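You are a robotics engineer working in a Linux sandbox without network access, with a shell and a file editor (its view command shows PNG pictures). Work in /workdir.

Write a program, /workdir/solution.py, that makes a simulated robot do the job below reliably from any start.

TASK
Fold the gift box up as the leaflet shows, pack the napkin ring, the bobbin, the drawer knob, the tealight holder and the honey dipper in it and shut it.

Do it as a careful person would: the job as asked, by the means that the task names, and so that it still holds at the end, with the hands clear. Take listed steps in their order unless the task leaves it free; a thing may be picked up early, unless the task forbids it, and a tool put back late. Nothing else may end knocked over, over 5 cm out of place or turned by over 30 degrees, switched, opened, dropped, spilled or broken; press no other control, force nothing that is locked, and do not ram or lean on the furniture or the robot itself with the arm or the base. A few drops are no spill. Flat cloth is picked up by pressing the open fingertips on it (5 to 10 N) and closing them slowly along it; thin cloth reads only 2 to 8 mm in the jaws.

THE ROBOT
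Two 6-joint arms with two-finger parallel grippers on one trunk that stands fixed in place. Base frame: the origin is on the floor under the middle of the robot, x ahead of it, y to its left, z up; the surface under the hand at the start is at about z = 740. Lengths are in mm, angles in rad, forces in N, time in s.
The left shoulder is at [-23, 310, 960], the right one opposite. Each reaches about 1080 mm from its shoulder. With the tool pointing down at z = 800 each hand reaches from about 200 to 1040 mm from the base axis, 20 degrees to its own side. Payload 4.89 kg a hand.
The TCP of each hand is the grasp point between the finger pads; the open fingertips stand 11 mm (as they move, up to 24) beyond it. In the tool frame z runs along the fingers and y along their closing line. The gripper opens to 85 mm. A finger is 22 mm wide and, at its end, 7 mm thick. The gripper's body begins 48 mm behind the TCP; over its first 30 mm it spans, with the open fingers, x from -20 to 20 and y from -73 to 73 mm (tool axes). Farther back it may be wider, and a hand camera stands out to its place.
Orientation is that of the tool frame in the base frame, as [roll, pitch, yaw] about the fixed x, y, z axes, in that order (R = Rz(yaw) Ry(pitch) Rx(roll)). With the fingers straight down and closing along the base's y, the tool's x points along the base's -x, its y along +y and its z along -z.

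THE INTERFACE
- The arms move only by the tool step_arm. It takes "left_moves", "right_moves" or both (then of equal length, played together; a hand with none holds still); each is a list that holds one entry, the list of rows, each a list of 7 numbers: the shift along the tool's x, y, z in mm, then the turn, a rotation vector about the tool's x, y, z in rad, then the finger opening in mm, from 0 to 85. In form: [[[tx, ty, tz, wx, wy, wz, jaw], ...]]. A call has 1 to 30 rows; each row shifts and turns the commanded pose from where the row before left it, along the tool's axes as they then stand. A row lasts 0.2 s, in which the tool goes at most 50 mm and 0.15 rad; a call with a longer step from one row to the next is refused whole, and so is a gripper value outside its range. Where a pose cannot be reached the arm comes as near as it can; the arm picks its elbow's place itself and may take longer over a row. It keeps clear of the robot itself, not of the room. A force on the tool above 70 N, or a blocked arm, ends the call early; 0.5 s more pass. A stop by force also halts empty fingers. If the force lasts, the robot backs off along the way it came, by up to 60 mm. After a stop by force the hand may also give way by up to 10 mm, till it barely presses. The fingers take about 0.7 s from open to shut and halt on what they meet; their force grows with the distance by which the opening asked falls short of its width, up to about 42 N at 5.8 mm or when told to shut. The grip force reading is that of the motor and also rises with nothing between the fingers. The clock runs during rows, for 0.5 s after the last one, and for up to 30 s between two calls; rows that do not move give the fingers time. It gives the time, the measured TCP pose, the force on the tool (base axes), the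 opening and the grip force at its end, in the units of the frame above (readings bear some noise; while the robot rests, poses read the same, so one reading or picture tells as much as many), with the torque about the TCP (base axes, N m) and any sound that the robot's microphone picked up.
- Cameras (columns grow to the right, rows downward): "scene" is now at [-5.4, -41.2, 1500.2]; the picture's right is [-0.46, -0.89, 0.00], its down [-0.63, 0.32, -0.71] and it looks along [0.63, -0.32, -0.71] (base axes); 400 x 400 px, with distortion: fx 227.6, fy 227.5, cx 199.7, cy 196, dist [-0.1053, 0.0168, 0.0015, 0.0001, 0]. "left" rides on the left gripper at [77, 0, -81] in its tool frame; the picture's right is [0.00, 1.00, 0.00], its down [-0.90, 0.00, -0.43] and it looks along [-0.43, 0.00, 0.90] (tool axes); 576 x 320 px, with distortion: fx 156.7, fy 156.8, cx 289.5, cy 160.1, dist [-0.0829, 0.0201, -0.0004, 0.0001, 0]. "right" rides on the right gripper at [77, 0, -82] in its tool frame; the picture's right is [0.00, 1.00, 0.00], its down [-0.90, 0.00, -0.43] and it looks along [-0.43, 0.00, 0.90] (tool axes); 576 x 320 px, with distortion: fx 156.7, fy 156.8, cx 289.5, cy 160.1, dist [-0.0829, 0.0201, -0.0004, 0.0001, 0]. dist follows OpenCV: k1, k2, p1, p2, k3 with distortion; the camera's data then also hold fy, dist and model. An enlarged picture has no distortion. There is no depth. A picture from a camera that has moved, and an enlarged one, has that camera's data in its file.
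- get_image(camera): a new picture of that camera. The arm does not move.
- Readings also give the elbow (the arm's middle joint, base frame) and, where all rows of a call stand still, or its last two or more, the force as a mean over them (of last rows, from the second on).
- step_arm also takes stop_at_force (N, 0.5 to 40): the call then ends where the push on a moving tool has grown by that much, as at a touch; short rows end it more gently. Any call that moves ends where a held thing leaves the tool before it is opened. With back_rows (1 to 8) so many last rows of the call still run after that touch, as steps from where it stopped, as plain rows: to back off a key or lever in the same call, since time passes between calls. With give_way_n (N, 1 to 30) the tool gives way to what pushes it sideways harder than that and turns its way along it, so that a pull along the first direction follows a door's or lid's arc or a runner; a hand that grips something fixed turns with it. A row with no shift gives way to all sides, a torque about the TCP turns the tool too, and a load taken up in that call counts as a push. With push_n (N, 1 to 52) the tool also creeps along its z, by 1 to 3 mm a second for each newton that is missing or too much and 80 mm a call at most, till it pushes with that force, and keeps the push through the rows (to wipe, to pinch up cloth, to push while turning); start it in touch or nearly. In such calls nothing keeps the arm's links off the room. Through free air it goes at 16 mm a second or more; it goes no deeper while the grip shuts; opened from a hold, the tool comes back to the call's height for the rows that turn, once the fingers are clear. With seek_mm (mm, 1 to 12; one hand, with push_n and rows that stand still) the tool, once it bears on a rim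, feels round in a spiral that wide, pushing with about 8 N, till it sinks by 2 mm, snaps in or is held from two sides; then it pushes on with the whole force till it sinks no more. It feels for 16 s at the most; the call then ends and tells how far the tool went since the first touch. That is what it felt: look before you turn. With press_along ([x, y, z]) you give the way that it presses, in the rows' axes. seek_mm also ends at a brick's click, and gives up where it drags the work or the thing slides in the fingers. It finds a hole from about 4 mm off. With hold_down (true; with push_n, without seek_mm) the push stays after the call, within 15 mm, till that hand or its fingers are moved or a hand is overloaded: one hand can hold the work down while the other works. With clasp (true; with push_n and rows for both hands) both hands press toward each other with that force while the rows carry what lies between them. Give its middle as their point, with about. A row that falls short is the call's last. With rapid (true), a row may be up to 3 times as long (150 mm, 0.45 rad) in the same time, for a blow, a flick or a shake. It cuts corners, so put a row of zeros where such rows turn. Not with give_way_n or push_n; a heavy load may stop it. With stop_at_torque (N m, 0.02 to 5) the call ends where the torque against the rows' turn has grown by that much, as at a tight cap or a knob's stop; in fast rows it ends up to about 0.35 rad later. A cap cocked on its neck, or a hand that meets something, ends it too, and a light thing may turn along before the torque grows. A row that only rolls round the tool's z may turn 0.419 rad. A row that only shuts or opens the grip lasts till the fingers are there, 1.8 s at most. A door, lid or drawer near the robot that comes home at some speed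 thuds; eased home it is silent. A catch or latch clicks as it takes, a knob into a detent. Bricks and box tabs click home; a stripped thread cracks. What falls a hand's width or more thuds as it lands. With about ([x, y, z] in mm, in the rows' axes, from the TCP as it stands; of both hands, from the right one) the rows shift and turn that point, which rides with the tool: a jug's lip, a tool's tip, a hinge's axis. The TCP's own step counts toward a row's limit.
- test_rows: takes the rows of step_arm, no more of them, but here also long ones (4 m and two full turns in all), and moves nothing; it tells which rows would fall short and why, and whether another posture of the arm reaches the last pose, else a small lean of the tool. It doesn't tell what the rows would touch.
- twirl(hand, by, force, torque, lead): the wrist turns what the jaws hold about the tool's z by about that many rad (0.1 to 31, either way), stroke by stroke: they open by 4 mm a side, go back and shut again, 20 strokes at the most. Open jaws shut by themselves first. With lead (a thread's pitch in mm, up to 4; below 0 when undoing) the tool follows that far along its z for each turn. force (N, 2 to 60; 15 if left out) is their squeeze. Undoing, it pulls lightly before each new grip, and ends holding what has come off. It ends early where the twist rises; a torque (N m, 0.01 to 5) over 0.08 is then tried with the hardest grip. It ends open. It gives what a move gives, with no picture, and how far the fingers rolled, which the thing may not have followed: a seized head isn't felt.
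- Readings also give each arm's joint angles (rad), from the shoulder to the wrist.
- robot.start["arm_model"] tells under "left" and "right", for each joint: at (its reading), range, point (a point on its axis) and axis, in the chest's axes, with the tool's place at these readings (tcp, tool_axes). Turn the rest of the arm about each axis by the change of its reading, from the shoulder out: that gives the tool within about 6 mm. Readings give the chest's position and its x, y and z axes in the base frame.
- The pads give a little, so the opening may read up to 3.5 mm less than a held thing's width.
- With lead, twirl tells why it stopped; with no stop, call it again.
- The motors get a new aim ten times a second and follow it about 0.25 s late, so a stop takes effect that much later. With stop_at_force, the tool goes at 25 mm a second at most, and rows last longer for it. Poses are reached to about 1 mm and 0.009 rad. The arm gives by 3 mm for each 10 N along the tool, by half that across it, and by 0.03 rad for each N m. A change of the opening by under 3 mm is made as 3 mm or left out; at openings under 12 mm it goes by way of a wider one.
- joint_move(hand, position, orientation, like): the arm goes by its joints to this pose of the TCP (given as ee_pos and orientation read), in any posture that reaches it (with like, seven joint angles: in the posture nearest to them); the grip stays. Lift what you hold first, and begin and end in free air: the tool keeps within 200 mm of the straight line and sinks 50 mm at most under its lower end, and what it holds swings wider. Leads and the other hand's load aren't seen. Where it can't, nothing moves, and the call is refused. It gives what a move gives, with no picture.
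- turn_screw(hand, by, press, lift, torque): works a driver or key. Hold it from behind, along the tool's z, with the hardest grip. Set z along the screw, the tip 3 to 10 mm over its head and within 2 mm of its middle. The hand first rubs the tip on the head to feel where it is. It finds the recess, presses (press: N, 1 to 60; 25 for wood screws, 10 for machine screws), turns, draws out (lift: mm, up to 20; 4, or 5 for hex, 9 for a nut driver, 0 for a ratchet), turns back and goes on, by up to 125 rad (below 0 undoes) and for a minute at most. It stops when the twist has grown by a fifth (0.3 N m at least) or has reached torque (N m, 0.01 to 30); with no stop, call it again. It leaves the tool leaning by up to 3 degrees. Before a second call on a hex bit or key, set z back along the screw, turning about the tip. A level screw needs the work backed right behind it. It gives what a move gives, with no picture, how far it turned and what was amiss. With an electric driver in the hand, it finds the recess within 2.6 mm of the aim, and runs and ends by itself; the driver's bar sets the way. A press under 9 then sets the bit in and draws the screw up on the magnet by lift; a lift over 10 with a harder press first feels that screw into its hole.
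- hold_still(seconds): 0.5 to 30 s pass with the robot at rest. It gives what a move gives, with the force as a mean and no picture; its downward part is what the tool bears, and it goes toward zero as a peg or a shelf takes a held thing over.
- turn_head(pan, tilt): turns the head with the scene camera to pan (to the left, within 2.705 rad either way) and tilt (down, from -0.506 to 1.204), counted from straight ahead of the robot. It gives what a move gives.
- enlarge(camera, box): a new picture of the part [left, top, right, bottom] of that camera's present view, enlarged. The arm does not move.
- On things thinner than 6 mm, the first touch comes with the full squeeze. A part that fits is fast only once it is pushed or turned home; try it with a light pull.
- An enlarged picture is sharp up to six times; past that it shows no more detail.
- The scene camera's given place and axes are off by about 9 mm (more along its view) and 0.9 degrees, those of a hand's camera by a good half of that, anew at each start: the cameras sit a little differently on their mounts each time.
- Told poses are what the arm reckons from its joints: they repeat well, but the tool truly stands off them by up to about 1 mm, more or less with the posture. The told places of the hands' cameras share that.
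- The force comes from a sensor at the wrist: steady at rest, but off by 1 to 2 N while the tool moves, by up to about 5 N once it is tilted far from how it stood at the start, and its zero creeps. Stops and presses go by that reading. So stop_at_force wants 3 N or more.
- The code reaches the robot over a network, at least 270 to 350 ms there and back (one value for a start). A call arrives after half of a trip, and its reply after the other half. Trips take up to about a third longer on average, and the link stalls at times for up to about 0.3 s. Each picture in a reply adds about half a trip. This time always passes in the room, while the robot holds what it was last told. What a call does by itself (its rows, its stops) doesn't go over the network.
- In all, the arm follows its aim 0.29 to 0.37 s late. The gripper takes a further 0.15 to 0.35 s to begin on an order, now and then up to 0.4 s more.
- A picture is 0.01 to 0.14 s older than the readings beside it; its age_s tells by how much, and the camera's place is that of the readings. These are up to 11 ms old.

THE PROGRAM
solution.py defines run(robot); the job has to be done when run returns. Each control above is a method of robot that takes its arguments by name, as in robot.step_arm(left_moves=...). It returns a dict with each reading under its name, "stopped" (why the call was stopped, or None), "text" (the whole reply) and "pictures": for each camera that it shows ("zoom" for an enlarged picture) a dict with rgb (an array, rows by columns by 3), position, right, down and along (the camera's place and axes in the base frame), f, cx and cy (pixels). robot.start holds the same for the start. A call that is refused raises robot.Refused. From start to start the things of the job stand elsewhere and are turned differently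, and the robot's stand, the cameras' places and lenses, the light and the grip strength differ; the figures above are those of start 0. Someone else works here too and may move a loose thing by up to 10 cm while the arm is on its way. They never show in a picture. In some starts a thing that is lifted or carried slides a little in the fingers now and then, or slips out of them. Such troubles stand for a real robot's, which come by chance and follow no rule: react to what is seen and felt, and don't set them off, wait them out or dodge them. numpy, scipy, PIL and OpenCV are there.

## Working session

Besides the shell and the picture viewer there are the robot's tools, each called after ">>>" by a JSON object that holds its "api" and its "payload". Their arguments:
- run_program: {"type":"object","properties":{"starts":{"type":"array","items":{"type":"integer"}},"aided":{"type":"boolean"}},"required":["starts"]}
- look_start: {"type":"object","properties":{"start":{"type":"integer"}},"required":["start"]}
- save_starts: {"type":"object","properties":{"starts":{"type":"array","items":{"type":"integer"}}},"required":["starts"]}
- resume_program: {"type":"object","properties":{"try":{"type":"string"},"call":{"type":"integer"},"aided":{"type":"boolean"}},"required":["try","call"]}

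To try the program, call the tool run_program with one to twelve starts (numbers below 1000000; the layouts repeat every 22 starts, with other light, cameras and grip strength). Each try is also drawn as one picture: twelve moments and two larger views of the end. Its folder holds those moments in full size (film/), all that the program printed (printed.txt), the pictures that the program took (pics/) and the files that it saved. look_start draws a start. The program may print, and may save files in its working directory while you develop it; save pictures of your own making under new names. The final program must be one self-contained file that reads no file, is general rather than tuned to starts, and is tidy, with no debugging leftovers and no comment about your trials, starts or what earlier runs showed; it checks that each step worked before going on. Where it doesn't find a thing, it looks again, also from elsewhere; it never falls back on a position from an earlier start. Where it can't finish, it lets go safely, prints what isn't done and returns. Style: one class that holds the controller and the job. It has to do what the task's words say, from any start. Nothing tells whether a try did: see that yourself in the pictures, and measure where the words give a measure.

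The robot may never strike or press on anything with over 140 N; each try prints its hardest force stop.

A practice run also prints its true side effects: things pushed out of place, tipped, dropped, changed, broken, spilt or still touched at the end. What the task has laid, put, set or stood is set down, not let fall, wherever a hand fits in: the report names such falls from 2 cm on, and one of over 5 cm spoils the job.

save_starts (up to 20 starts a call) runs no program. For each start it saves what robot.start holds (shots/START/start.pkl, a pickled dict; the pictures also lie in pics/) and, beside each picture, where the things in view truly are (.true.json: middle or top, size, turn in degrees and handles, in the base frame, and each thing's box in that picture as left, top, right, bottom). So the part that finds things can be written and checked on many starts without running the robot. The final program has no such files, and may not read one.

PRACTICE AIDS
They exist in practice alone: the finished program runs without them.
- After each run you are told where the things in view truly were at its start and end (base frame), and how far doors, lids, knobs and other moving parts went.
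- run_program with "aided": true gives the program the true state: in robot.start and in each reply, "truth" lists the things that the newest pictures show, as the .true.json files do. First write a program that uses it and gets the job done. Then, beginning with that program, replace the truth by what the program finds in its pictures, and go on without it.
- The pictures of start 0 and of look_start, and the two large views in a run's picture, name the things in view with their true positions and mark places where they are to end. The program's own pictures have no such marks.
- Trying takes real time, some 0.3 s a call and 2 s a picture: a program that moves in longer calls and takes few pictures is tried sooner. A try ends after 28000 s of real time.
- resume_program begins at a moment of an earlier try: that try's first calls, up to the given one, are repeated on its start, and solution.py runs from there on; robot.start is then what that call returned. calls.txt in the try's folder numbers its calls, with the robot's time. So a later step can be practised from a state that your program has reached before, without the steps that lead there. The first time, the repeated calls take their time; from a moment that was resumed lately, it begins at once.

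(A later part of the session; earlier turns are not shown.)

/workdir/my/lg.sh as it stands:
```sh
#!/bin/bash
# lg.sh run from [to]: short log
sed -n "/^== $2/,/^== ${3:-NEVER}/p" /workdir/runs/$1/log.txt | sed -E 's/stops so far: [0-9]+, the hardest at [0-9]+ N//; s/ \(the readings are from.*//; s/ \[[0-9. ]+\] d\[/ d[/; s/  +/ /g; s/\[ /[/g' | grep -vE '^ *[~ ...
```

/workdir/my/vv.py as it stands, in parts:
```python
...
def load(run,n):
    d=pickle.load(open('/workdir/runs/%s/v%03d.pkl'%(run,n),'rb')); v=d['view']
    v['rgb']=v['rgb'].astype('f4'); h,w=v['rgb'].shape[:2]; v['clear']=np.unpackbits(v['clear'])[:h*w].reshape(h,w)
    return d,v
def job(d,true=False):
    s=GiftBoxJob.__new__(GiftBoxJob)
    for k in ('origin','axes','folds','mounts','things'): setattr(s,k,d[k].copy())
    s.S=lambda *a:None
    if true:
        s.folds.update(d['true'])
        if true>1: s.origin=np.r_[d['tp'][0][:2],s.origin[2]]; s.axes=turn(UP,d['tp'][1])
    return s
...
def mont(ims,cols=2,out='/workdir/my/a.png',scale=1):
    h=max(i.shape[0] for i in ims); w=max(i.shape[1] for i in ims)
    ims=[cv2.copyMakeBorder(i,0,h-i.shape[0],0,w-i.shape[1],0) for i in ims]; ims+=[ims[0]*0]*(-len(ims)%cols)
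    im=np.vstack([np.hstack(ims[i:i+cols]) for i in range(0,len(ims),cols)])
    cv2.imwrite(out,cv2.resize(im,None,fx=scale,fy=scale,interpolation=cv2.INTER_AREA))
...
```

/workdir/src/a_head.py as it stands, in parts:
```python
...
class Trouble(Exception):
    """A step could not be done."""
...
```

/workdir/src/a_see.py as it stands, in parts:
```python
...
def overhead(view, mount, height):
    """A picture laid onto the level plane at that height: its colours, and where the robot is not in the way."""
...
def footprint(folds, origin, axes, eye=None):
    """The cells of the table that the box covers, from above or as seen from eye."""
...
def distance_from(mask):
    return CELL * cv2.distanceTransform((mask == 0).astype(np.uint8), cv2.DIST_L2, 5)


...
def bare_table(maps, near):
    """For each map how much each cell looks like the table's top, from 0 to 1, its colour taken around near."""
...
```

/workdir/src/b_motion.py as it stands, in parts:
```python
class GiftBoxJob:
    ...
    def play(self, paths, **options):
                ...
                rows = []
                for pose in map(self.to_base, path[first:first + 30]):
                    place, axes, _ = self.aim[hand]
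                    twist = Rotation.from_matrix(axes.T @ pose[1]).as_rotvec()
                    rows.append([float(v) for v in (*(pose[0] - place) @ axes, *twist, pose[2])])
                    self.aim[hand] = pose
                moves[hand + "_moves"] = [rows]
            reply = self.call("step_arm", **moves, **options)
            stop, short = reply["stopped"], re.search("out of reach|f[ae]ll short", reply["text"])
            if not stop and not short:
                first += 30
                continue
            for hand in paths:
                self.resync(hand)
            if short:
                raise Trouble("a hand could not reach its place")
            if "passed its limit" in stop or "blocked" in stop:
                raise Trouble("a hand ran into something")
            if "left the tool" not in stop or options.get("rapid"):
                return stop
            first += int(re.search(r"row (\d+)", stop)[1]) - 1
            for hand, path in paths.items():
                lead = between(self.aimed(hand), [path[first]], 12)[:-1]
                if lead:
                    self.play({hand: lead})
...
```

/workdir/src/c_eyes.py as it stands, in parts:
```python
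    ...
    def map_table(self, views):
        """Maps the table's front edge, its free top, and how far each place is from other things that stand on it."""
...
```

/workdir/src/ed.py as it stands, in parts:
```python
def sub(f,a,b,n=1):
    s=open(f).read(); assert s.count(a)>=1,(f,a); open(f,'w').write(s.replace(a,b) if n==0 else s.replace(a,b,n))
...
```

View /workdir/my/072_start3.png

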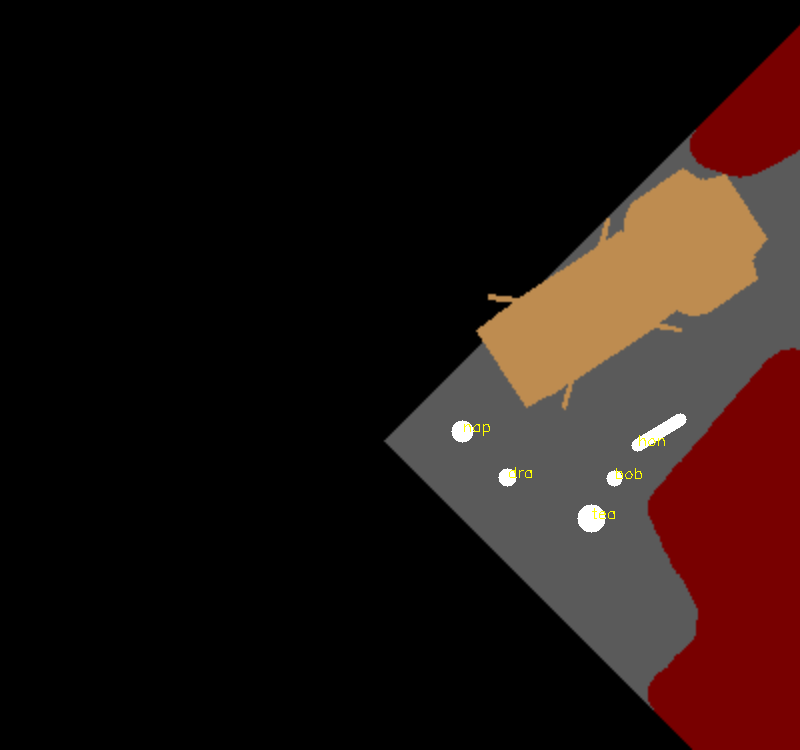

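View /workdir/runs/072_start3/film/09_191s.png

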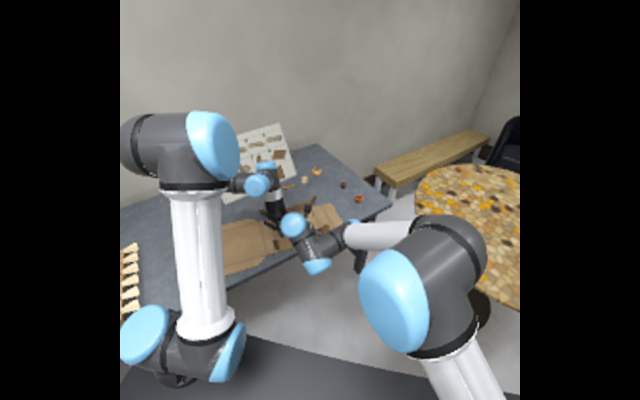

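```bash
cd /workdir; cat src/a_see.py; cat my/vv.py; ls runs/072_start3/*.pkl | head -30 | tr '\n' ' '
```

```text
AROUND = unit([p for p in itertools.product((-1, 0, 1), repeat=3) if any(p)])


def camera_pose(view, mount):
    return view["place"] + view["axes"] @ mount[:3], view["axes"] @ Rotation.from_rotvec(mount[3:]).as_matrix()


def project(view, mount, points):
    """Columns and rows at which points show in a picture."""
    place, axes = camera_pose(view, mount)
    local = (points - place) @ axes
    return view["f"] * local[..., :2] / np.maximum(local[..., 2:], 5) + view["centre"]


def sample(image, pixels, border=0):
    pixels = np.clip(pixels, -1e4, 1e4).astype(np.float32)
    return cv2.remap(image, pixels[..., 0], pixels[..., 1], cv2.INTER_LINEAR, borderValue=border)


def shadow(view, mount, solids, scale=1):
    """The part of a picture that convex solids, given by their corners, cover."""
    place, axes = camera_pose(view, mount)
    mask = np.zeros(np.multiply(view["rgb"].shape[:2], scale), np.uint8)
    for corners in solids:
        corners = corners[(corners - place) @ axes[:, 2] > 12]
        if len(corners) > 2:
            pixels = (project(view, mount, corners) + 0.5) * scale - 0.5
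            cv2.fillConvexPoly(mask, cv2.convexHull(np.round(8 * pixels).astype(np.int32)), 1, shift=3)
    return mask


def warmth(rgb):
    """How far toward the brown of card and wood each pixel's colour lies; the table and the floor are at or below 0."""
    return (rgb[..., 0] - rgb[..., 2]) / (rgb.sum(-1) + 30)


def panel_solids(frames):
    return [np.vstack([outline_of(name, frames, z) for z in (0, CARD)]) for name in PANELS]


@functools.cache
def rim_points():
    """Points along the edges of both faces of each panel: its index, the point, and a point just further on."""
    rows = []
    for index, (*_, outline) in enumerate(PANELS.values()):
        for (a, b), z in itertools.product(zip(np.array(outline), np.roll(outline, 1, 0)), (0, CARD)):
            count = int(np.linalg.norm(b - a) / 4)
            for k in (np.arange(count) + 0.5) / max(count, 1):
                rows.append([index, *(a + k * (b - a)), z, *(a + k * (b - a) + unit(b - a)), z])
    rows = np.array(rows)
    return rows[:, 0].astype(int), rows[:, 1:4], rows[:, 4:]


def placed(frames, panels, points):
    rotations, shifts = (np.array([frames[name][k] for name in PANELS])[panels] for k in (0, 1))
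    return np.einsum("nij,nj->ni", rotations, points) + shifts


def match_outline(view, mount, frames, reach):
    """Pairs points on the box's outline with the card's edge, sought up to reach pixels off.

    Returns their indices among the rim points, outward normals and edge pixels, and how many points were sought.
    """
    panels, points, further = rim_points()
    pixels = project(view, mount, placed(frames, panels, points))
    along = project(view, mount, placed(frames, panels, further)) - pixels
    normals = unit(along[:, ::-1] * [1, -1] + 1e-9)
    cover = shadow(view, mount, panel_solids(frames), 3)

    def covered(offsets):
        return sample(cover, 3 * (pixels[:, None] + normals[:, None] * np.reshape(offsets, (-1, 1))) + 1, 1) > 0
    normals[covered([1.5])[:, 0]] *= -1
    keep = ~covered([0.6, 1.5, 3, 5]).any(1) & covered([-0.8, -1.5]).all(1) & (np.linalg.norm(along, axis=1) > 0.15)
    keep &= sample(view["clear"], pixels[:, None] + normals[:, None] * np.c_[[-3, 0, 3]]).all(1)
    index, pixels, normals = np.flatnonzero(keep), pixels[keep], normals[keep]
    if not len(index):
        return index, normals, pixels, 0
    steps = np.arange(-reach - 2, reach + 2.1, 0.5)
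    lines = pixels[:, None] + normals[:, None] * steps[:, None]
    colours, clear = sample(view["rgb"], lines), sample(view["clear"], lines)
    brown, warm = colours[..., 0] - colours[..., 2], warmth(colours)
    fall = brown[:, 2:-6] - brown[:, 6:-2]
    valid = (warm[:, :-8] - warm[:, 8:] > 0.07) & (warm[:, :-8] > 0.08) & (warm[:, 8:] < 0.09) & (clear[:, :-8] & clear[:, 8:] > 0)
    steps = steps[4:-4]
    peak = np.where(valid, fall * (1.3 - np.abs(steps) / reach), 0).argmax(1)
    near = np.abs(np.arange(len(steps)) - peak[:, None]) <= 4
    weights = np.maximum(fall - 0.5 * (fall * near).max(1, keepdims=True), 0) * near
    found = valid.any(1) & (weights.sum(1) > 0)
    offsets = (weights[found] @ steps) / weights[found].sum(1)
    return index[found], normals[found], pixels[found] + normals[found] * offsets[:, None], len(index)


CELL = 4.0
GRID = np.stack(np.meshgrid(np.arange(0, 1500, CELL), np.arange(-1100, 1100, CELL), indexing="ij"), -1)


def cell_of(points):
    """Column and row of level places on maps of the table."""
    return (np.asarray(points)[..., 1::-1] - GRID[0, 0, ::-1]) / CELL


def overhead(view, mount, height):
    """A picture laid onto the level plane at that height: its colours, and where the robot is not in the way."""
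    points = np.dstack([GRID, np.full(GRID.shape[:2], height)])
    pixels = project(view, mount, points)
    colours = sample(view["rgb"], pixels)
    steep = np.linalg.norm(GRID - view["place"][:2], axis=-1) < 2.2 * (view["place"][2] - height)
    return colours, (sample(view["clear"], pixels) > 0) & (colours.sum(-1) > 110) & steep


def footprint(folds, origin, axes, eye=None):
    """The cells of the table that the box covers, from above or as seen from eye."""
    mask = np.zeros(GRID.shape[:2], np.uint8)
    for corners in panel_solids(panel_frames(folds)):
        corners = corners @ axes.T + origin
        if eye is not None:
            corners = eye + (corners - eye) * (eye[2] - origin[2]) / np.maximum(eye[2] - corners[:, 2:], 50)
        cv2.fillConvexPoly(mask, cv2.convexHull(np.round(cell_of(corners)).astype(np.int32)), 1)
    return mask


def disc(radius):
    return cv2.getStructuringElement(cv2.MORPH_ELLIPSE, (2 * int(radius / CELL) + 1,) * 2)


def distance_from(mask):
    return CELL * cv2.distanceTransform((mask == 0).astype(np.uint8), cv2.DIST_L2, 5)


def search_box(views, mounts, folds, origin, headings):
    """Where the box, thought to be near origin, fits the pictures best: the share that agrees, origin and heading."""
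    votes = []
    for view in views:
        colours, seen = overhead(view, mounts[view["camera"]], origin[2])
        votes.append(np.pad(np.clip((warmth(colours) - 0.07) * 25, -1, 1) * seen, 120))
    column, row = np.round(cell_of(origin)).astype(int)
    best = (-np.inf,)
    for heading in headings:
        scores, total = 0, 0
        for view, vote in zip(views, votes):
            shape = np.pad(footprint(folds, origin, turn(UP, heading), view["place"]), 120)[row:row + 241, column:column + 241]
            stencil = np.where(shape, 1.0, -1.0 * (distance_from(shape) < 40)).astype(np.float32)
            scores, total = scores + cv2.matchTemplate(vote, stencil, cv2.TM_CCORR), total + np.abs(stencil).sum()
        best = max(best, (scores.max() / total, heading, *np.unravel_index(scores.argmax(), scores.shape)))
    return best[0], np.r_[GRID[best[2:]], origin[2]], best[1]


def bare_table(maps, near):
    """For each map how much each cell looks like the table's top, from 0 to 1, its colour taken around near."""
    looks = []
    for colours, seen in maps:
        weight = cv2.GaussianBlur(seen.astype(np.float32), (0, 0), 1.2)
        tint = cv2.GaussianBlur(warmth(colours) * seen, (0, 0), 1.2) / np.maximum(weight, 0.01)
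        around = tint[near & seen & (tint < 0.06)]
        if len(around) > 300:
            looks.append(np.where(weight > 0.9, np.clip(1 - (tint - np.percentile(around, 30)) / 0.04, 0, 1), np.nan))
    return np.array(looks)


def strongest_edge(looks, skip, headings):
    """The straight line along which the table most clearly begins: its inward normal and offset."""
    slopes = np.stack(np.gradient(looks, axis=(1, 2)), -1)
    slopes = np.nansum(slopes, 0) / np.maximum(np.isfinite(slopes).sum(0), 1)
    strong = (np.linalg.norm(slopes, axis=-1) > 0.06) & ~skip
    best = (0,)
    for heading in headings:
        normal = np.array([cos(heading), sin(heading)])
        votes = np.bincount(np.round(GRID[strong] @ normal / 2 + 1000).astype(int), slopes[strong] @ normal)
        votes = np.convolve(votes, [1, 2, 3, 4, 3, 2, 1], "same")
        best = max(best, (votes.max(), heading, 2.0 * (votes.argmax() - 1000)))
    return np.array([cos(best[1]), sin(best[1]), 0]), best[2]


def smoothed(values, weights, sigma):
    weights = weights.astype(np.float32)
    return cv2.GaussianBlur(values * weights, (0, 0), sigma) / np.maximum(cv2.GaussianBlur(weights, (0, 0), sigma), 1e-4)


def outlined(view, floor):
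    """The pixels within sharp outlines on the box's floor, where the walls' shade makes colour a poor guide."""
    slope = np.hypot(*np.gradient(cv2.GaussianBlur(np.log(view["rgb"] + 15), (0, 0), 1), axis=(0, 1))).max(-1)
    edges = cv2.morphologyEx((slope > 0.04) * floor, cv2.MORPH_CLOSE, np.ones((3, 3)))
    filled = cv2.drawContours(0 * edges, cv2.findContours(edges, cv2.RETR_EXTERNAL, cv2.CHAIN_APPROX_NONE)[0], -1, 1, -1)
    return cv2.erode(filled, np.ones((5, 5))) > 0


def wood_in(view, mount, frames):
    """The pixels of a picture that show wood rather than the table or the card, and those where wood could show."""
    tint, light, solids = warmth(view["rgb"]), view["rgb"].sum(-1), panel_solids(frames)
    card, raised = shadow(view, mount, solids), [solid for solid in solids if np.ptp(solid[:, 2]) > 15]
    clear = (view["clear"] > 0) & (cv2.dilate(shadow(view, mount, raised), np.ones((7, 7))) == 0)
    inner = (cv2.erode(card, np.ones((7, 7))) > 0) & clear & (light > 110)
    bare = cv2.dilate(card, np.ones((7, 7))) == 0
    wood = tint > np.percentile(tint[(view["clear"] > 0) & (light > 110)], 10) + 0.09
    if raised:
        floor = shadow(view, mount, [solids[0].mean(0) + 0.91 * (solids[0] - solids[0].mean(0))]) * clear
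        wood = wood & bare | outlined(view, floor)
    elif inner.sum() > 200:
        plain = inner & (np.abs(tint - np.median(tint[inner])) < 0.025)
        for _ in range(2):
            usual = smoothed(light, plain, 14)
            plain &= light < 1.12 * usual
        wood &= bare | (tint > np.median(tint[inner]) + 0.04) | (light > 1.17 * usual) | (light < 0.45 * usual)
    return wood.astype(np.uint8), clear.astype(np.uint8)


def wooden_things(views, mounts, frames, height, area, known):
    """What shows as wood at that height in an area of the table, apart from known capsules: place, size and colour of each."""
    corner, size = GRID[area].min(0) - 40, np.ptp(GRID[area], axis=0) + 80
    grid = corner + np.stack(np.meshgrid(np.arange(0, size[0], 1.5), np.arange(0, size[1], 1.5), indexing="ij"), -1)
    points = np.dstack([grid, np.full(grid.shape[:2], height)])
    votes, seen, colours = 0, 0, 0
    for view in views:
        mount = mounts[view["camera"]]
        pixels, sight = project(view, mount, points), points - view["place"]
        wood, clear = wood_in(view, mount, frames)
        weight = sample(clear, pixels) * unit(sight)[..., 2] ** 2 / np.linalg.norm(sight, axis=-1)
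        wood = cv2.morphologyEx(wood, cv2.MORPH_CLOSE, np.ones((3, 3)))
        votes, seen = votes + weight * sample(wood.astype(np.float32), pixels), seen + weight
        colours = colours + weight[..., None] * sample(view["rgb"], pixels)
    mask, allowed = (votes > 0.6 * seen).astype(np.uint8), sample(area.astype(np.uint8), cell_of(grid))
    for ends, radius in known:
        cv2.line(mask, *np.round((ends[:, :2] - corner) / 1.5).astype(int)[:, ::-1].tolist(), 0, int(2 * (radius + 5) / 1.5))
    cut = cv2.dilate((seen == 0).astype(np.uint8), np.ones((5, 5)))
    mask = cv2.morphologyEx(mask, cv2.MORPH_OPEN, cv2.getStructuringElement(cv2.MORPH_ELLIPSE, (3, 3)))
    patches = []
    for contour in cv2.findContours(mask, cv2.RETR_EXTERNAL, cv2.CHAIN_APPROX_NONE)[0]:
        rows, columns = contour[:, 0, 1], contour[:, 0, 0]
        centre, sides, angle = cv2.minAreaRect(grid[rows, columns].astype(np.float32))
        if 24 < max(sides) < 150 and 12 < min(sides) < 75 and allowed[rows, columns].mean() > 0.8 and cut[rows, columns].mean() < 0.1:
            inside = cv2.drawContours(np.zeros_like(mask), [contour], -1, 1, -1) > 0
            patches.append({"centre": np.r_[centre, height], "length": max(sides) + 1.5, "width": min(sides) + 1.5,
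                            "heading": angle + 90 * (sides[1] > sides[0]), "colour": np.median(colours[inside] / seen[inside, None], 0)})
    return patches


def unlikeness(name, patch):
    """How much a patch differs from a thing in size and colour; under 1 is a good likeness."""
    length, width, light, tint = THINGS[name]
    return np.linalg.norm([(patch["length"] - length - 7) / 16, (patch["width"] - width - 2) / 12,
                           np.log(patch["colour"].sum() / light) / 0.5, (warmth(patch["colour"]) - tint) / 0.12])


def capsule_of(name, centre, heading):
    """The ends and radius of a capsule around a thing, in the frame of its centre."""
    length, width = THINGS[name][:2]
    return centre + np.outer([-0.5, 0.5], (length - width) * level(heading)), width / 2
import sys,pickle,numpy as np,cv2
G={}
exec(''.join(open('/workdir/src/'+f).read() for f in ('a_head.py','a_see.py','b_motion.py','c_eyes.py')),G)
globals().update(G)
def load(run,n):
    d=pickle.load(open('/workdir/runs/%s/v%03d.pkl'%(run,n),'rb')); v=d['view']
    v['rgb']=v['rgb'].astype('f4'); h,w=v['rgb'].shape[:2]; v['clear']=np.unpackbits(v['clear'])[:h*w].reshape(h,w)
    return d,v
def job(d,true=False):
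    s=GiftBoxJob.__new__(GiftBoxJob)
    for k in ('origin','axes','folds','mounts','things'): setattr(s,k,d[k].copy())
    s.S=lambda *a:None
    if true:
        s.folds.update(d['true'])
        if true>1: s.origin=np.r_[d['tp'][0][:2],s.origin[2]]; s.axes=turn(UP,d['tp'][1])
    return s
def draw(v,s,lines=True,reach=6,mask=True):
    im=v['rgb'].copy()
    if mask: im[v['clear']==0]*=0.6
    im=np.ascontiguousarray(im.clip(0,255).astype('u1')[...,::-1]); m=s.mounts[v['camera']]; F=s.frames()
    if lines:
        k,n,e,c=match_outline(v,m,F,reach); pn,pt,_=rim_points(); px=project(v,m,placed(F,pn[k],pt[k]))
        for name in PANELS: cv2.polylines(im,[np.round(project(v,m,outline_of(name,F))).clip(-3000,3000).astype('i4')],True,(255,160,0),1)
        for a,b in zip(px,e): cv2.circle(im,tuple(np.round(b).astype(int)),1,(0,255,0) if np.linalg.norm(a-b)<1.5 else (0,0,255),-1)
    return im
def mont(ims,cols=2,out='/workdir/my/a.png',scale=1):
    h=max(i.shape[0] for i in ims); w=max(i.shape[1] for i in ims)
    ims=[cv2.copyMakeBorder(i,0,h-i.shape[0],0,w-i.shape[1],0) for i in ims]; ims+=[ims[0]*0]*(-len(ims)%cols)
    im=np.vstack([np.hstack(ims[i:i+cols]) for i in range(0,len(ims),cols)])
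    cv2.imwrite(out,cv2.resize(im,None,fx=scale,fy=scale,interpolation=cv2.INTER_AREA))
if __name__=='__main__':
    ims=[]; mode=sys.argv[1]; run=None
    for a in sys.argv[2:]:
        if '_' in a: run=a; continue
        d,v=load(run,int(a)); im=draw(v,job(d,mode.count('t')),'r' not in mode); cv2.putText(im,'%s %s'%(a,v['camera']),(4,14),0,.5,(0,255,255)); ims.append(im)
    mont(ims,2 if len(ims)<5 else 3,scale=1 if len(ims)<5 else .8)
runs/072_start3/s000.pkl runs/072_start3/s018.pkl runs/072_start3/s073.pkl runs/072_start3/s084.pkl runs/072_start3/s087.pkl runs/072_start3/s090.pkl runs/072_start3/s093.pkl runs/072_start3/s096.pkl runs/072_start3/s099.pkl runs/072_start3/s102.pkl runs/072_start3/s104.pkl runs/072_start3/v001.pkl runs/072_start3/v002.pkl runs/072_start3/v003.pkl runs/072_start3/v005.pkl runs/072_start3/v007.pkl runs/072_start3/v009.pkl runs/072_start3/v011.pkl runs/072_start3/v013.pkl runs/072_start3/v015.pkl runs/072_start3/v016.pkl runs/072_start3/v018.pkl runs/072_start3/v020.pkl runs/072_start3/v028.pkl runs/072_start3/v030.pkl runs/072_start3/v038.pkl runs/072_start3/v040.pkl runs/072_start3/v041.pkl runs/072_start3/v047.pkl runs/072_start3/v049.pkl 
```

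```bash
cd /workdir/my; cat > t6.py <<'EOF'
from vv import *
import glob
run=sys.argv[1]
d0=pickle.load(open(sorted(glob.glob('/workdir/runs/%s/s*.pkl'%run))[1],'rb'))
ims=[];views=[]
for n in (5,7,9,11,13,15,16):
    d,v=load(run,n); views.append(v)
    c,seen=overhead(v,d0['mounts'][v['camera']],740); c=c.copy(); c[~seen]*=0.3
    ims.append(np.ascontiguousarray(c.clip(0,255).astype('u1')[...,::-1][:,150:]))
s=job(d); s.mounts=d0['mounts']; s.origin=d0['origin']; s.axes=d0['axes']
apart = distance_from(footprint(s.folds, s.origin, s.axes))
looks = bare_table([overhead(view, s.mounts[view["camera"]], s.origin[2]) for view in views], (apart > 20) & (apart < 150))
m=np.nansum(looks,0)/np.maximum(np.isfinite(looks).sum(0),1); im=np.dstack([m*255]*3).astype('u1'); im[np.isfinite(looks).sum(0)==0]=(80,0,0)
ims.append(im[:,150:]); s.map_table(views); im=im.copy(); im[s.clutter<0,2]=255;  ims.append(im[:,150:])
mont(ims,3)
EOF
python3 t6.py 072_start3
```

```text
(no output)
```

View /workdir/my/a.png

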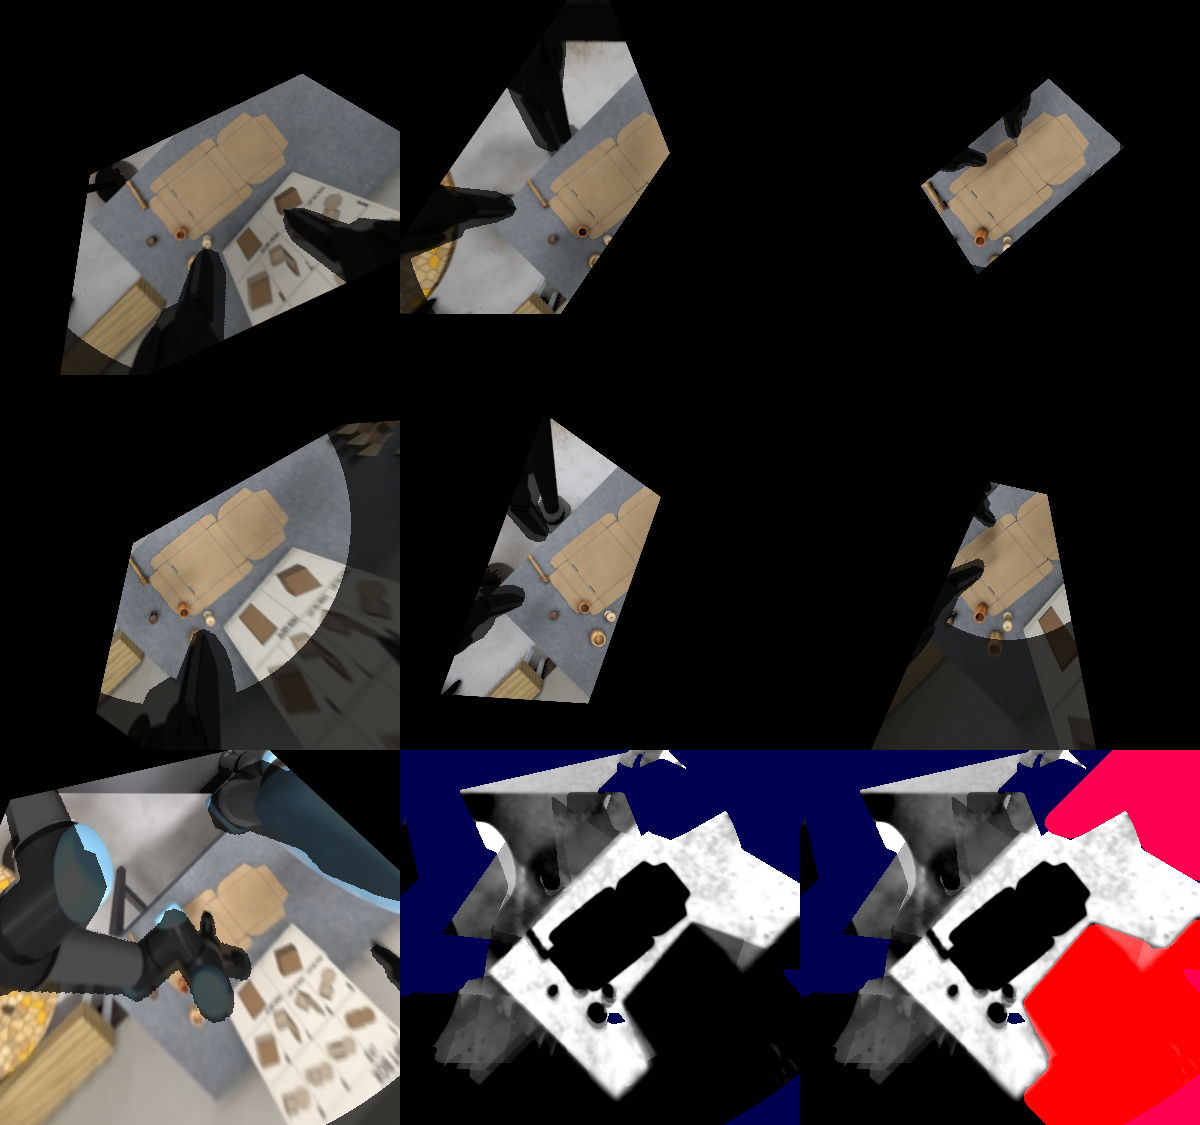

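```bash
cd /workdir/my; cat feas.py; X='^ fit' W=260 ./lg.sh 072_start5 "front wall" | sed -n '14,60p'
```

```text
import os,sys,time,builtins; os.chdir('/tmp')
for f in ('a_head','a_see'): exec(open('/workdir/src/%s.py'%f).read())
exec(open('/workdir/src/b_motion.py').read()+open('/workdir/src/c_fold.py').read())
exec(open('/workdir/src/mock.py').read())
class Done(Exception): pass
class F(GiftBoxJob):
    def S(s,*a): pass
    def travel(s,g): raise Done(list(g)[0])
    def approach(s,m): m()
    def plan(s,*a):
        r=super().plan(*a); s.ix=r[1]; return r
def feas(h0,off,x,y,yaw,steps=None):
    s=F(Mock()); E=turn(UP,h0); s.edge=(E[:,0],off); s.origin=E@[off+x,y,740]; s.axes=turn(UP,h0+yaw)
    G=GRID@E[:2,:2]-[off,0]; m=(G[...,0]>400)&(G[...,1]>-330)&(G[...,1]<110); s.clutter=distance_from(m)-distance_from(~m)
    S=[('RS',lambda:s.fold_panel('right side',176,0,BASE_SPOTS),{'right side':90}),('LS',lambda:s.fold_panel('left side',176,0,BASE_SPOTS),{'left side':90})]
    S+=[(k,lambda n=n:s.fold_ear(n,150),{n:90}) for k,n in (('RF','right front ear'),('LF','left front ear'),('RB','right back ear'),('LB','left back ear'))]
    S+=[('FW',s.raise_front_wall,{'front wall':52,'wall top':57,'inner wall':28}),('IW',s.roll_inner_wall,{'front wall':90,'wall top':90,'inner wall':90})]
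    S+=[(k,lambda n=n,t=t:s.fold_panel(n,t,0,LID_SPOTS),{n:a}) for k,n,t,a in (('RW','right lid wing',180,95),('FL','lid flap',135,63),('LW','left lid wing',180,95))]
    S+=[('UP',s.raise_lid,{'back wall':34}),('SH',s.shut_lid,{})]
    o=[]
    for k,f,u in S:
        if steps is None or k in steps:
            try: f()
            except Done as d: o.append('%s:%s%2.0f'%(k,d.args[0][0],s.note if np.isscalar(s.note) else s.note[-1])+('(%d)'%s.ix if k=='UP' else ''))
            except Trouble: o.append(k+':---')
        s.folds.update(u)
    return ' '.join(o)
if __name__=='__main__':
    for a in eval(sys.argv[1]):
        t=time.time(); print(a,feas(*a),'%.0fs'%(time.time()-t),flush=True)
back #131 372.3 L [0.1 -76.2 75.9] F [-1 -1 5] j0 hold41 d[1.1 4.2] -0.5 FW=86 WT=82 IW=16
stopped #132 374.3 L [0.3 -76.1 73.8] F [-1 0 6] j0 hold41 d[1.2 4.2] -0.4 WT=90
back #133 376.1 L [0.3 -69.4 76.1] F [0 -2 3] j0 hold41 d[1.1 4.3] -0.4 FW=90 WT=77
down #134 378.9 L [0.8 -70.9 57. ] F [1 8 10] j0 hold41 d[1.1 4.3] -0.4 WT=98 IW=58 tab [26.5 3.6]
off #136 387.2 L [-0.2 -158.8 137.6] F [0 0 -1] j0 hold41 d[1.5 4. ] -0.6 RS=90 FW=53 RFE=88 WT=57 IW=33
on #137 394.2 L [0.3 -89.6 72.9] F [1 0 1] j56 hold41 d[1.5 4. ] -0.7 FW=89 RFE=90
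rolled #138 398.1 L [-0.1 -82.5 45.3] F [0 0 5] j32 hold41 d[1.5 4.2] -0.7 WT=97 IW=50 tab [33.2 7.4]
nipped #140 404.7 L [-0.2 -90.9 46.9] F [0 -8 9] j15 hold41 d[1.8 4. ] -0.7 WT=69 IW=111 tab [6.3 3. ]
rock -4 #141 407.3 L [0. -92.9 47.7] F [-1 -3 6] j10 hold41 d[1.7 3.9] -0.8 WT=60 IW=119 tab [6.3 3.9]
 ! 409.9 heard: click, click
rock -19 #142 409.9 L [0. -90.2 46.5] F [3 -8 4] j16 hold41 d[1.9 4.1] -0.9 WT=80 IW=100 tab [6.2 1.6]
 ! 412.9 left hand out of reach, approached as far as the arm can: row 1 (row 1: the arm can't take that pose from this posture; short by 0.0 mm and 0.07 rad)
PRINT Trying again: a hand could not reach its place.
 ! 420.3 right hand out of reach, approached as far as the arm can: row 1 (row 1: the arm would meet the other arm; short by 6.0 mm and 0.0 rad)
PRINT Trying again: a hand could not reach its place.
moves [('drag', array([-1.7, -22. , -0. ]))] #151 437.3 d[-1.5 -1.4] 0.1 WT=77 IW=102 tab [7.4 2.1]
moves [] #160 453.0 d[-1.3 0. ] 0.2 tab [7.4 2.1]
== front wall #160 t=453 cpu=22
== right lid wing #160 t=453 cpu=22
plan left 1 spot [-50. 185.] az 220 tilt 35 room 24 cpu 0.5
PRINT Trying again: the holding hand found nothing to press on.
== right lid wing #167 t=474 cpu=22
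plan left 1 spot [-50. 185.] az 220 tilt 35 room 24 cpu 0.5
PRINT Trying again: the holding hand found nothing to press on.
moves [] #174 494.5 L [47.7 249.9 216.4] F [0 0 0] j85 d[-1.1 0.5] -0.0 tab [7.4 2.1]
== right lid wing #174 t=494 cpu=23
plan left 1 spot [-50. 185.] az 220 tilt 35 room 24 cpu 0.6
PRINT Trying again: the holding hand found nothing to press on.
== right lid wing #181 t=516 cpu=24
plan left 1 spot [-50. 185.] az 220 tilt 35 room 24 cpu 0.5
PRINT Trying again: the holding hand found nothing to press on.
moves [] #188 536.4 L [47.2 250.1 216.2] F [0 0 -1] j85 d[-1.3 0.5] 0.0 tab [7.4 2.1]
== right lid wing #188 t=536 cpu=25
plan left 1 spot [-50. 185.] az 220 tilt 35 room 24 cpu 0.5
PRINT Trying again: the holding hand found nothing to press on.
== right lid wing #195 t=557 cpu=25
plan left 1 spot [-50. 185.] az 220 tilt 35 room 24 cpu 0.5
PRINT Trying again: the holding hand found nothing to press on.
== right lid wing #202 t=578 cpu=26
plan left 1 spot [-50. 185.] az 220 tilt 35 room 24 cpu 0.6
PRINT Trying again: the holding hand found nothing to press on.
PRINT Not done: right lid wing; lid flap; left lid wing; back wall; honey dipper; tealight holder; napkin ring; bobbin; drawer knob; shut
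== end #207 t=598 cpu=27
final #208 597.6 d[-1.8 0.5] -0.1 LBE=82 LS=90 RBE=83 RS=90 FW=90 RFE=90 WT=77 IW=102 LFE=90 tab [7.4 2.1]
```

```bash
cd /workdir/runs; grep -hE "out of reach|f[ae]ll short" */log.txt | cut -c1-330 | sed -E 's/^ *! [0-9.]+ //' | sort | uniq | head -30; grep -hE "^held" 07*/log.txt | grep -oE 'hold[0-9]+' | sort | uniq -c | tr '\n' ' '; grep -n "push" 072_start5/calls.txt | head -5; sed -n 160,166p 072_start5/calls.txt | cut -c1-300
```

```text
  SHORT ["right hand out of reach, approached as far as the arm can: row 5 (row 5: the arm would meet the robot's body; short by 33.0 mm and 0.0 rad)"]
  SHORT ['left hand out of reach, approached as far as the arm can: row 19 (row 19: joint 6 at its end (1 is at the shoulder); short by 12.0 mm and 0.087 rad)']
left hand out of reach, approached as far as the arm can: row 1 (row 1: the arm can't take that pose from this posture; short by 0.0 mm and 0.07 rad)
left hand out of reach, approached as far as the arm can: row 3 (row 3: the arm would meet the other arm; short by 12.0 mm and 0.07 rad)
left hand would fall short: row 1 (row 1: joint 6 at its end (1 is at the shoulder); short by 121.0 mm and 0.017 rad; another posture of the arm reaches the last pose)
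left hand would fall short: row 1 (row 1: joint 6 at its end (1 is at the shoulder); short by 142.0 mm and 0.017 rad; no clear posture reaches the last pose from here; it does with the tool turned by [-0.192, -0.489, 0.017] rad about the base axes)
left hand would fall short: row 1 (row 1: joint 6 at its end (1 is at the shoulder); short by 144.0 mm and 0.017 rad; no clear posture reaches the last pose from here; it does with the tool turned by [-0.454, -0.209, 0.157] rad about the base axes)
left hand would fall short: row 1 (row 1: joint 6 at its end (1 is at the shoulder); short by 160.0 mm and 0.017 rad; another posture of the arm reaches the last pose)
left hand would fall short: row 1 (row 1: joint 6 at its end (1 is at the shoulder); short by 218.0 mm and 0.0 rad; another posture of the arm reaches the last pose)
left hand would fall short: row 1 (row 1: joint 6 at its end (1 is at the shoulder); short by 255.0 mm and 0.017 rad; no clear posture reaches the last pose from here; it does with the tool turned by [-0.506, 0.07, -0.087] rad about the base axes)
left hand would fall short: row 1 (row 1: joint 6 at its end (1 is at the shoulder); short by 261.0 mm and 0.017 rad; no clear posture reaches the last pose from here; it does with the tool turned by [-0.262, 0.035, 0.035] rad about the base axes)
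left hand would fall short: row 1 (row 1: joint 6 at its end (1 is at the shoulder); short by 286.0 mm and 0.017 rad; another posture of the arm reaches the last pose)
left hand would fall short: row 1 (row 1: joint 6 at its end (1 is at the shoulder); short by 66.0 mm and 0.017 rad; no clear posture reaches the last pose from here; it does with the tool turned by [-0.506, -0.122, -0.035] rad about the base axes)
left hand would fall short: row 1 (row 1: the arm would meet the other arm; short by 10.0 mm and 0.0 rad; no clear posture reaches the last pose from here; it does with the tool turned by [-0.087, -0.209, 0.122] rad about the base axes)
left hand would fall short: row 1 (row 1: the arm would meet the other arm; short by 101.0 mm and 0.0 rad; no clear posture reaches the last pose from here; it does with the tool turned by [-0.401, 0.332, -0.035] rad about the base axes)
left hand would fall short: row 1 (row 1: the arm would meet the other arm; short by 106.0 mm and 0.0 rad; no clear posture reaches the last pose from here; it does with the tool turned by [-0.244, -0.454, 0.087] rad about the base axes)
left hand would fall short: row 1 (row 1: the arm would meet the other arm; short by 108.0 mm and 0.0 rad; no clear posture reaches the last pose from here; it does with the tool turned by [-0.367, -0.349, 0.122] rad about the base axes)
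left hand would fall short: row 1 (row 1: the arm would meet the other arm; short by 11.0 mm and 0.0 rad; no clear posture reaches the last pose from here; it does with the tool turned by [-0.035, -0.227, 0.122] rad about the base axes)
left hand would fall short: row 1 (row 1: the arm would meet the other arm; short by 111.0 mm and 0.0 rad; no clear posture reaches the last pose from here; it does with the tool turned by [-0.436, -0.227, 0.175] rad about the base axes)
left hand would fall short: row 1 (row 1: the arm would meet the other arm; short by 112.0 mm and 0.0 rad; another posture of the arm reaches the last pose)
left hand would fall short: row 1 (row 1: the arm would meet the other arm; short by 114.0 mm and 0.0 rad; no clear posture reaches the last pose from here)
left hand would fall short: row 1 (row 1: the arm would meet the other arm; short by 119.0 mm and 0.0 rad; no clear posture reaches the last pose from here)
left hand would fall short: row 1 (row 1: the arm would meet the other arm; short by 128.0 mm and 0.0 rad; no clear posture reaches the last pose from here; it does with the tool turned by [-0.262, -0.454, -0.017] rad about the base axes)
left hand would fall short: row 1 (row 1: the arm would meet the other arm; short by 136.0 mm and 0.0 rad; no clear posture reaches the last pose from here)
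left hand would fall short: row 1 (row 1: the arm would meet the other arm; short by 138.0 mm and 0.0 rad; no clear posture reaches the last pose from here; it does with the tool turned by [-0.314, -0.367, 0.192] rad about the base axes)
left hand would fall short: row 1 (row 1: the arm would meet the other arm; short by 153.0 mm and 0.0 rad; no clear posture reaches the last pose from here)
left hand would fall short: row 1 (row 1: the arm would meet the other arm; short by 163.0 mm and 0.0 rad; no clear posture reaches the last pose from here; it does with the tool turned by [-0.262, 0.0, 0.07] rad about the base axes)
left hand would fall short: row 1 (row 1: the arm would meet the other arm; short by 18.0 mm and 0.0 rad; no clear posture reaches the last pose from here; it does with the tool turned by [-0.017, -0.227, 0.14] rad about the base axes)
left hand would fall short: row 1 (row 1: the arm would meet the other arm; short by 226.0 mm and 0.0 rad; no clear posture reaches the last pose from here; it does with the tool turned by [0.087, -0.244, 0.07] rad about the base axes)
left hand would fall short: row 1 (row 1: the arm would meet the other arm; short by 27.0 mm and 0.0 rad; no clear posture reaches the last pose from here; it does with the tool turned by [-0.262, 0.035, -0.035] rad about the base axes)
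      4 hold20       4 hold21       6 hold22       4 hold23       2 hold24       7 hold25       4 hold26       2 hold28       2 hold29       3 hold30       2 hold31       1 hold33       2 hold34       1 hold35       1 hold36       5 hold37 160 453.3 s enlarge
161 459.3 s step_arm
162 463.8 s step_arm
163 465.5 s step_arm
164 467.2 s step_arm
165 468.5 s step_arm
166 473.7 s step_arm
```

```bash
cd /workdir/src; mkdir -p old/v072; cp *.py old/v072/ 2>/dev/null; python3 - <<'EOF'
from ed import *
# play: small shortfalls
sub('b_motion.py','''            stop, short = reply["stopped"], re.search("out of reach|f[ae]ll short", reply["text"])
''','''            stop, short = reply["stopped"], re.findall(r"short by ([\\d.]+) mm and ([\\d.]+) rad", reply["text"])
''')
sub('b_motion.py','''            if short:
                raise Trouble("a hand could not reach its place")
''','''            if any(float(shift) > 15 or float(twist) > 0.12 for shift, twist in short):
                raise Trouble("a hand could not reach its place")
            if not stop:
                return self.stroke_on(paths, first + 30, **options)
''')
EOF
cat ed.py; grep -hE "out of reach" /workdir/runs/0[3-7]*/log.txt | cut -c1-400 | sed -E 's/^ *! [0-9.]+ //' | grep -v "would fall short" | sort | uniq | head
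```

```text
def sub(f,a,b,n=1):
    s=open(f).read(); assert s.count(a)>=1,(f,a); open(f,'w').write(s.replace(a,b) if n==0 else s.replace(a,b,n))
def between(f,a,b,new):
    s=open(f).read(); i=s.index(a); j=s.index(b,i) if b else len(s); open(f,'w').write(s[:i]+new+s[j:])
left hand out of reach, approached as far as the arm can: row 1 (row 1: the arm can't take that pose from this posture; short by 0.0 mm and 0.07 rad)
left hand out of reach, approached as far as the arm can: row 3 (row 3: the arm would meet the other arm; short by 12.0 mm and 0.07 rad)
right hand out of reach, approached as far as the arm can: row 1 (row 1: the arm would meet the other arm; short by 6.0 mm and 0.0 rad)
right hand out of reach, approached as far as the arm can: row 1 (row 1: the arm would meet the other arm; short by 9.0 mm and 0.0 rad)
right hand out of reach, approached as far as the arm can: row 16 (row 16: the arm would meet the other arm; short by 8.0 mm and 0.017 rad)
```

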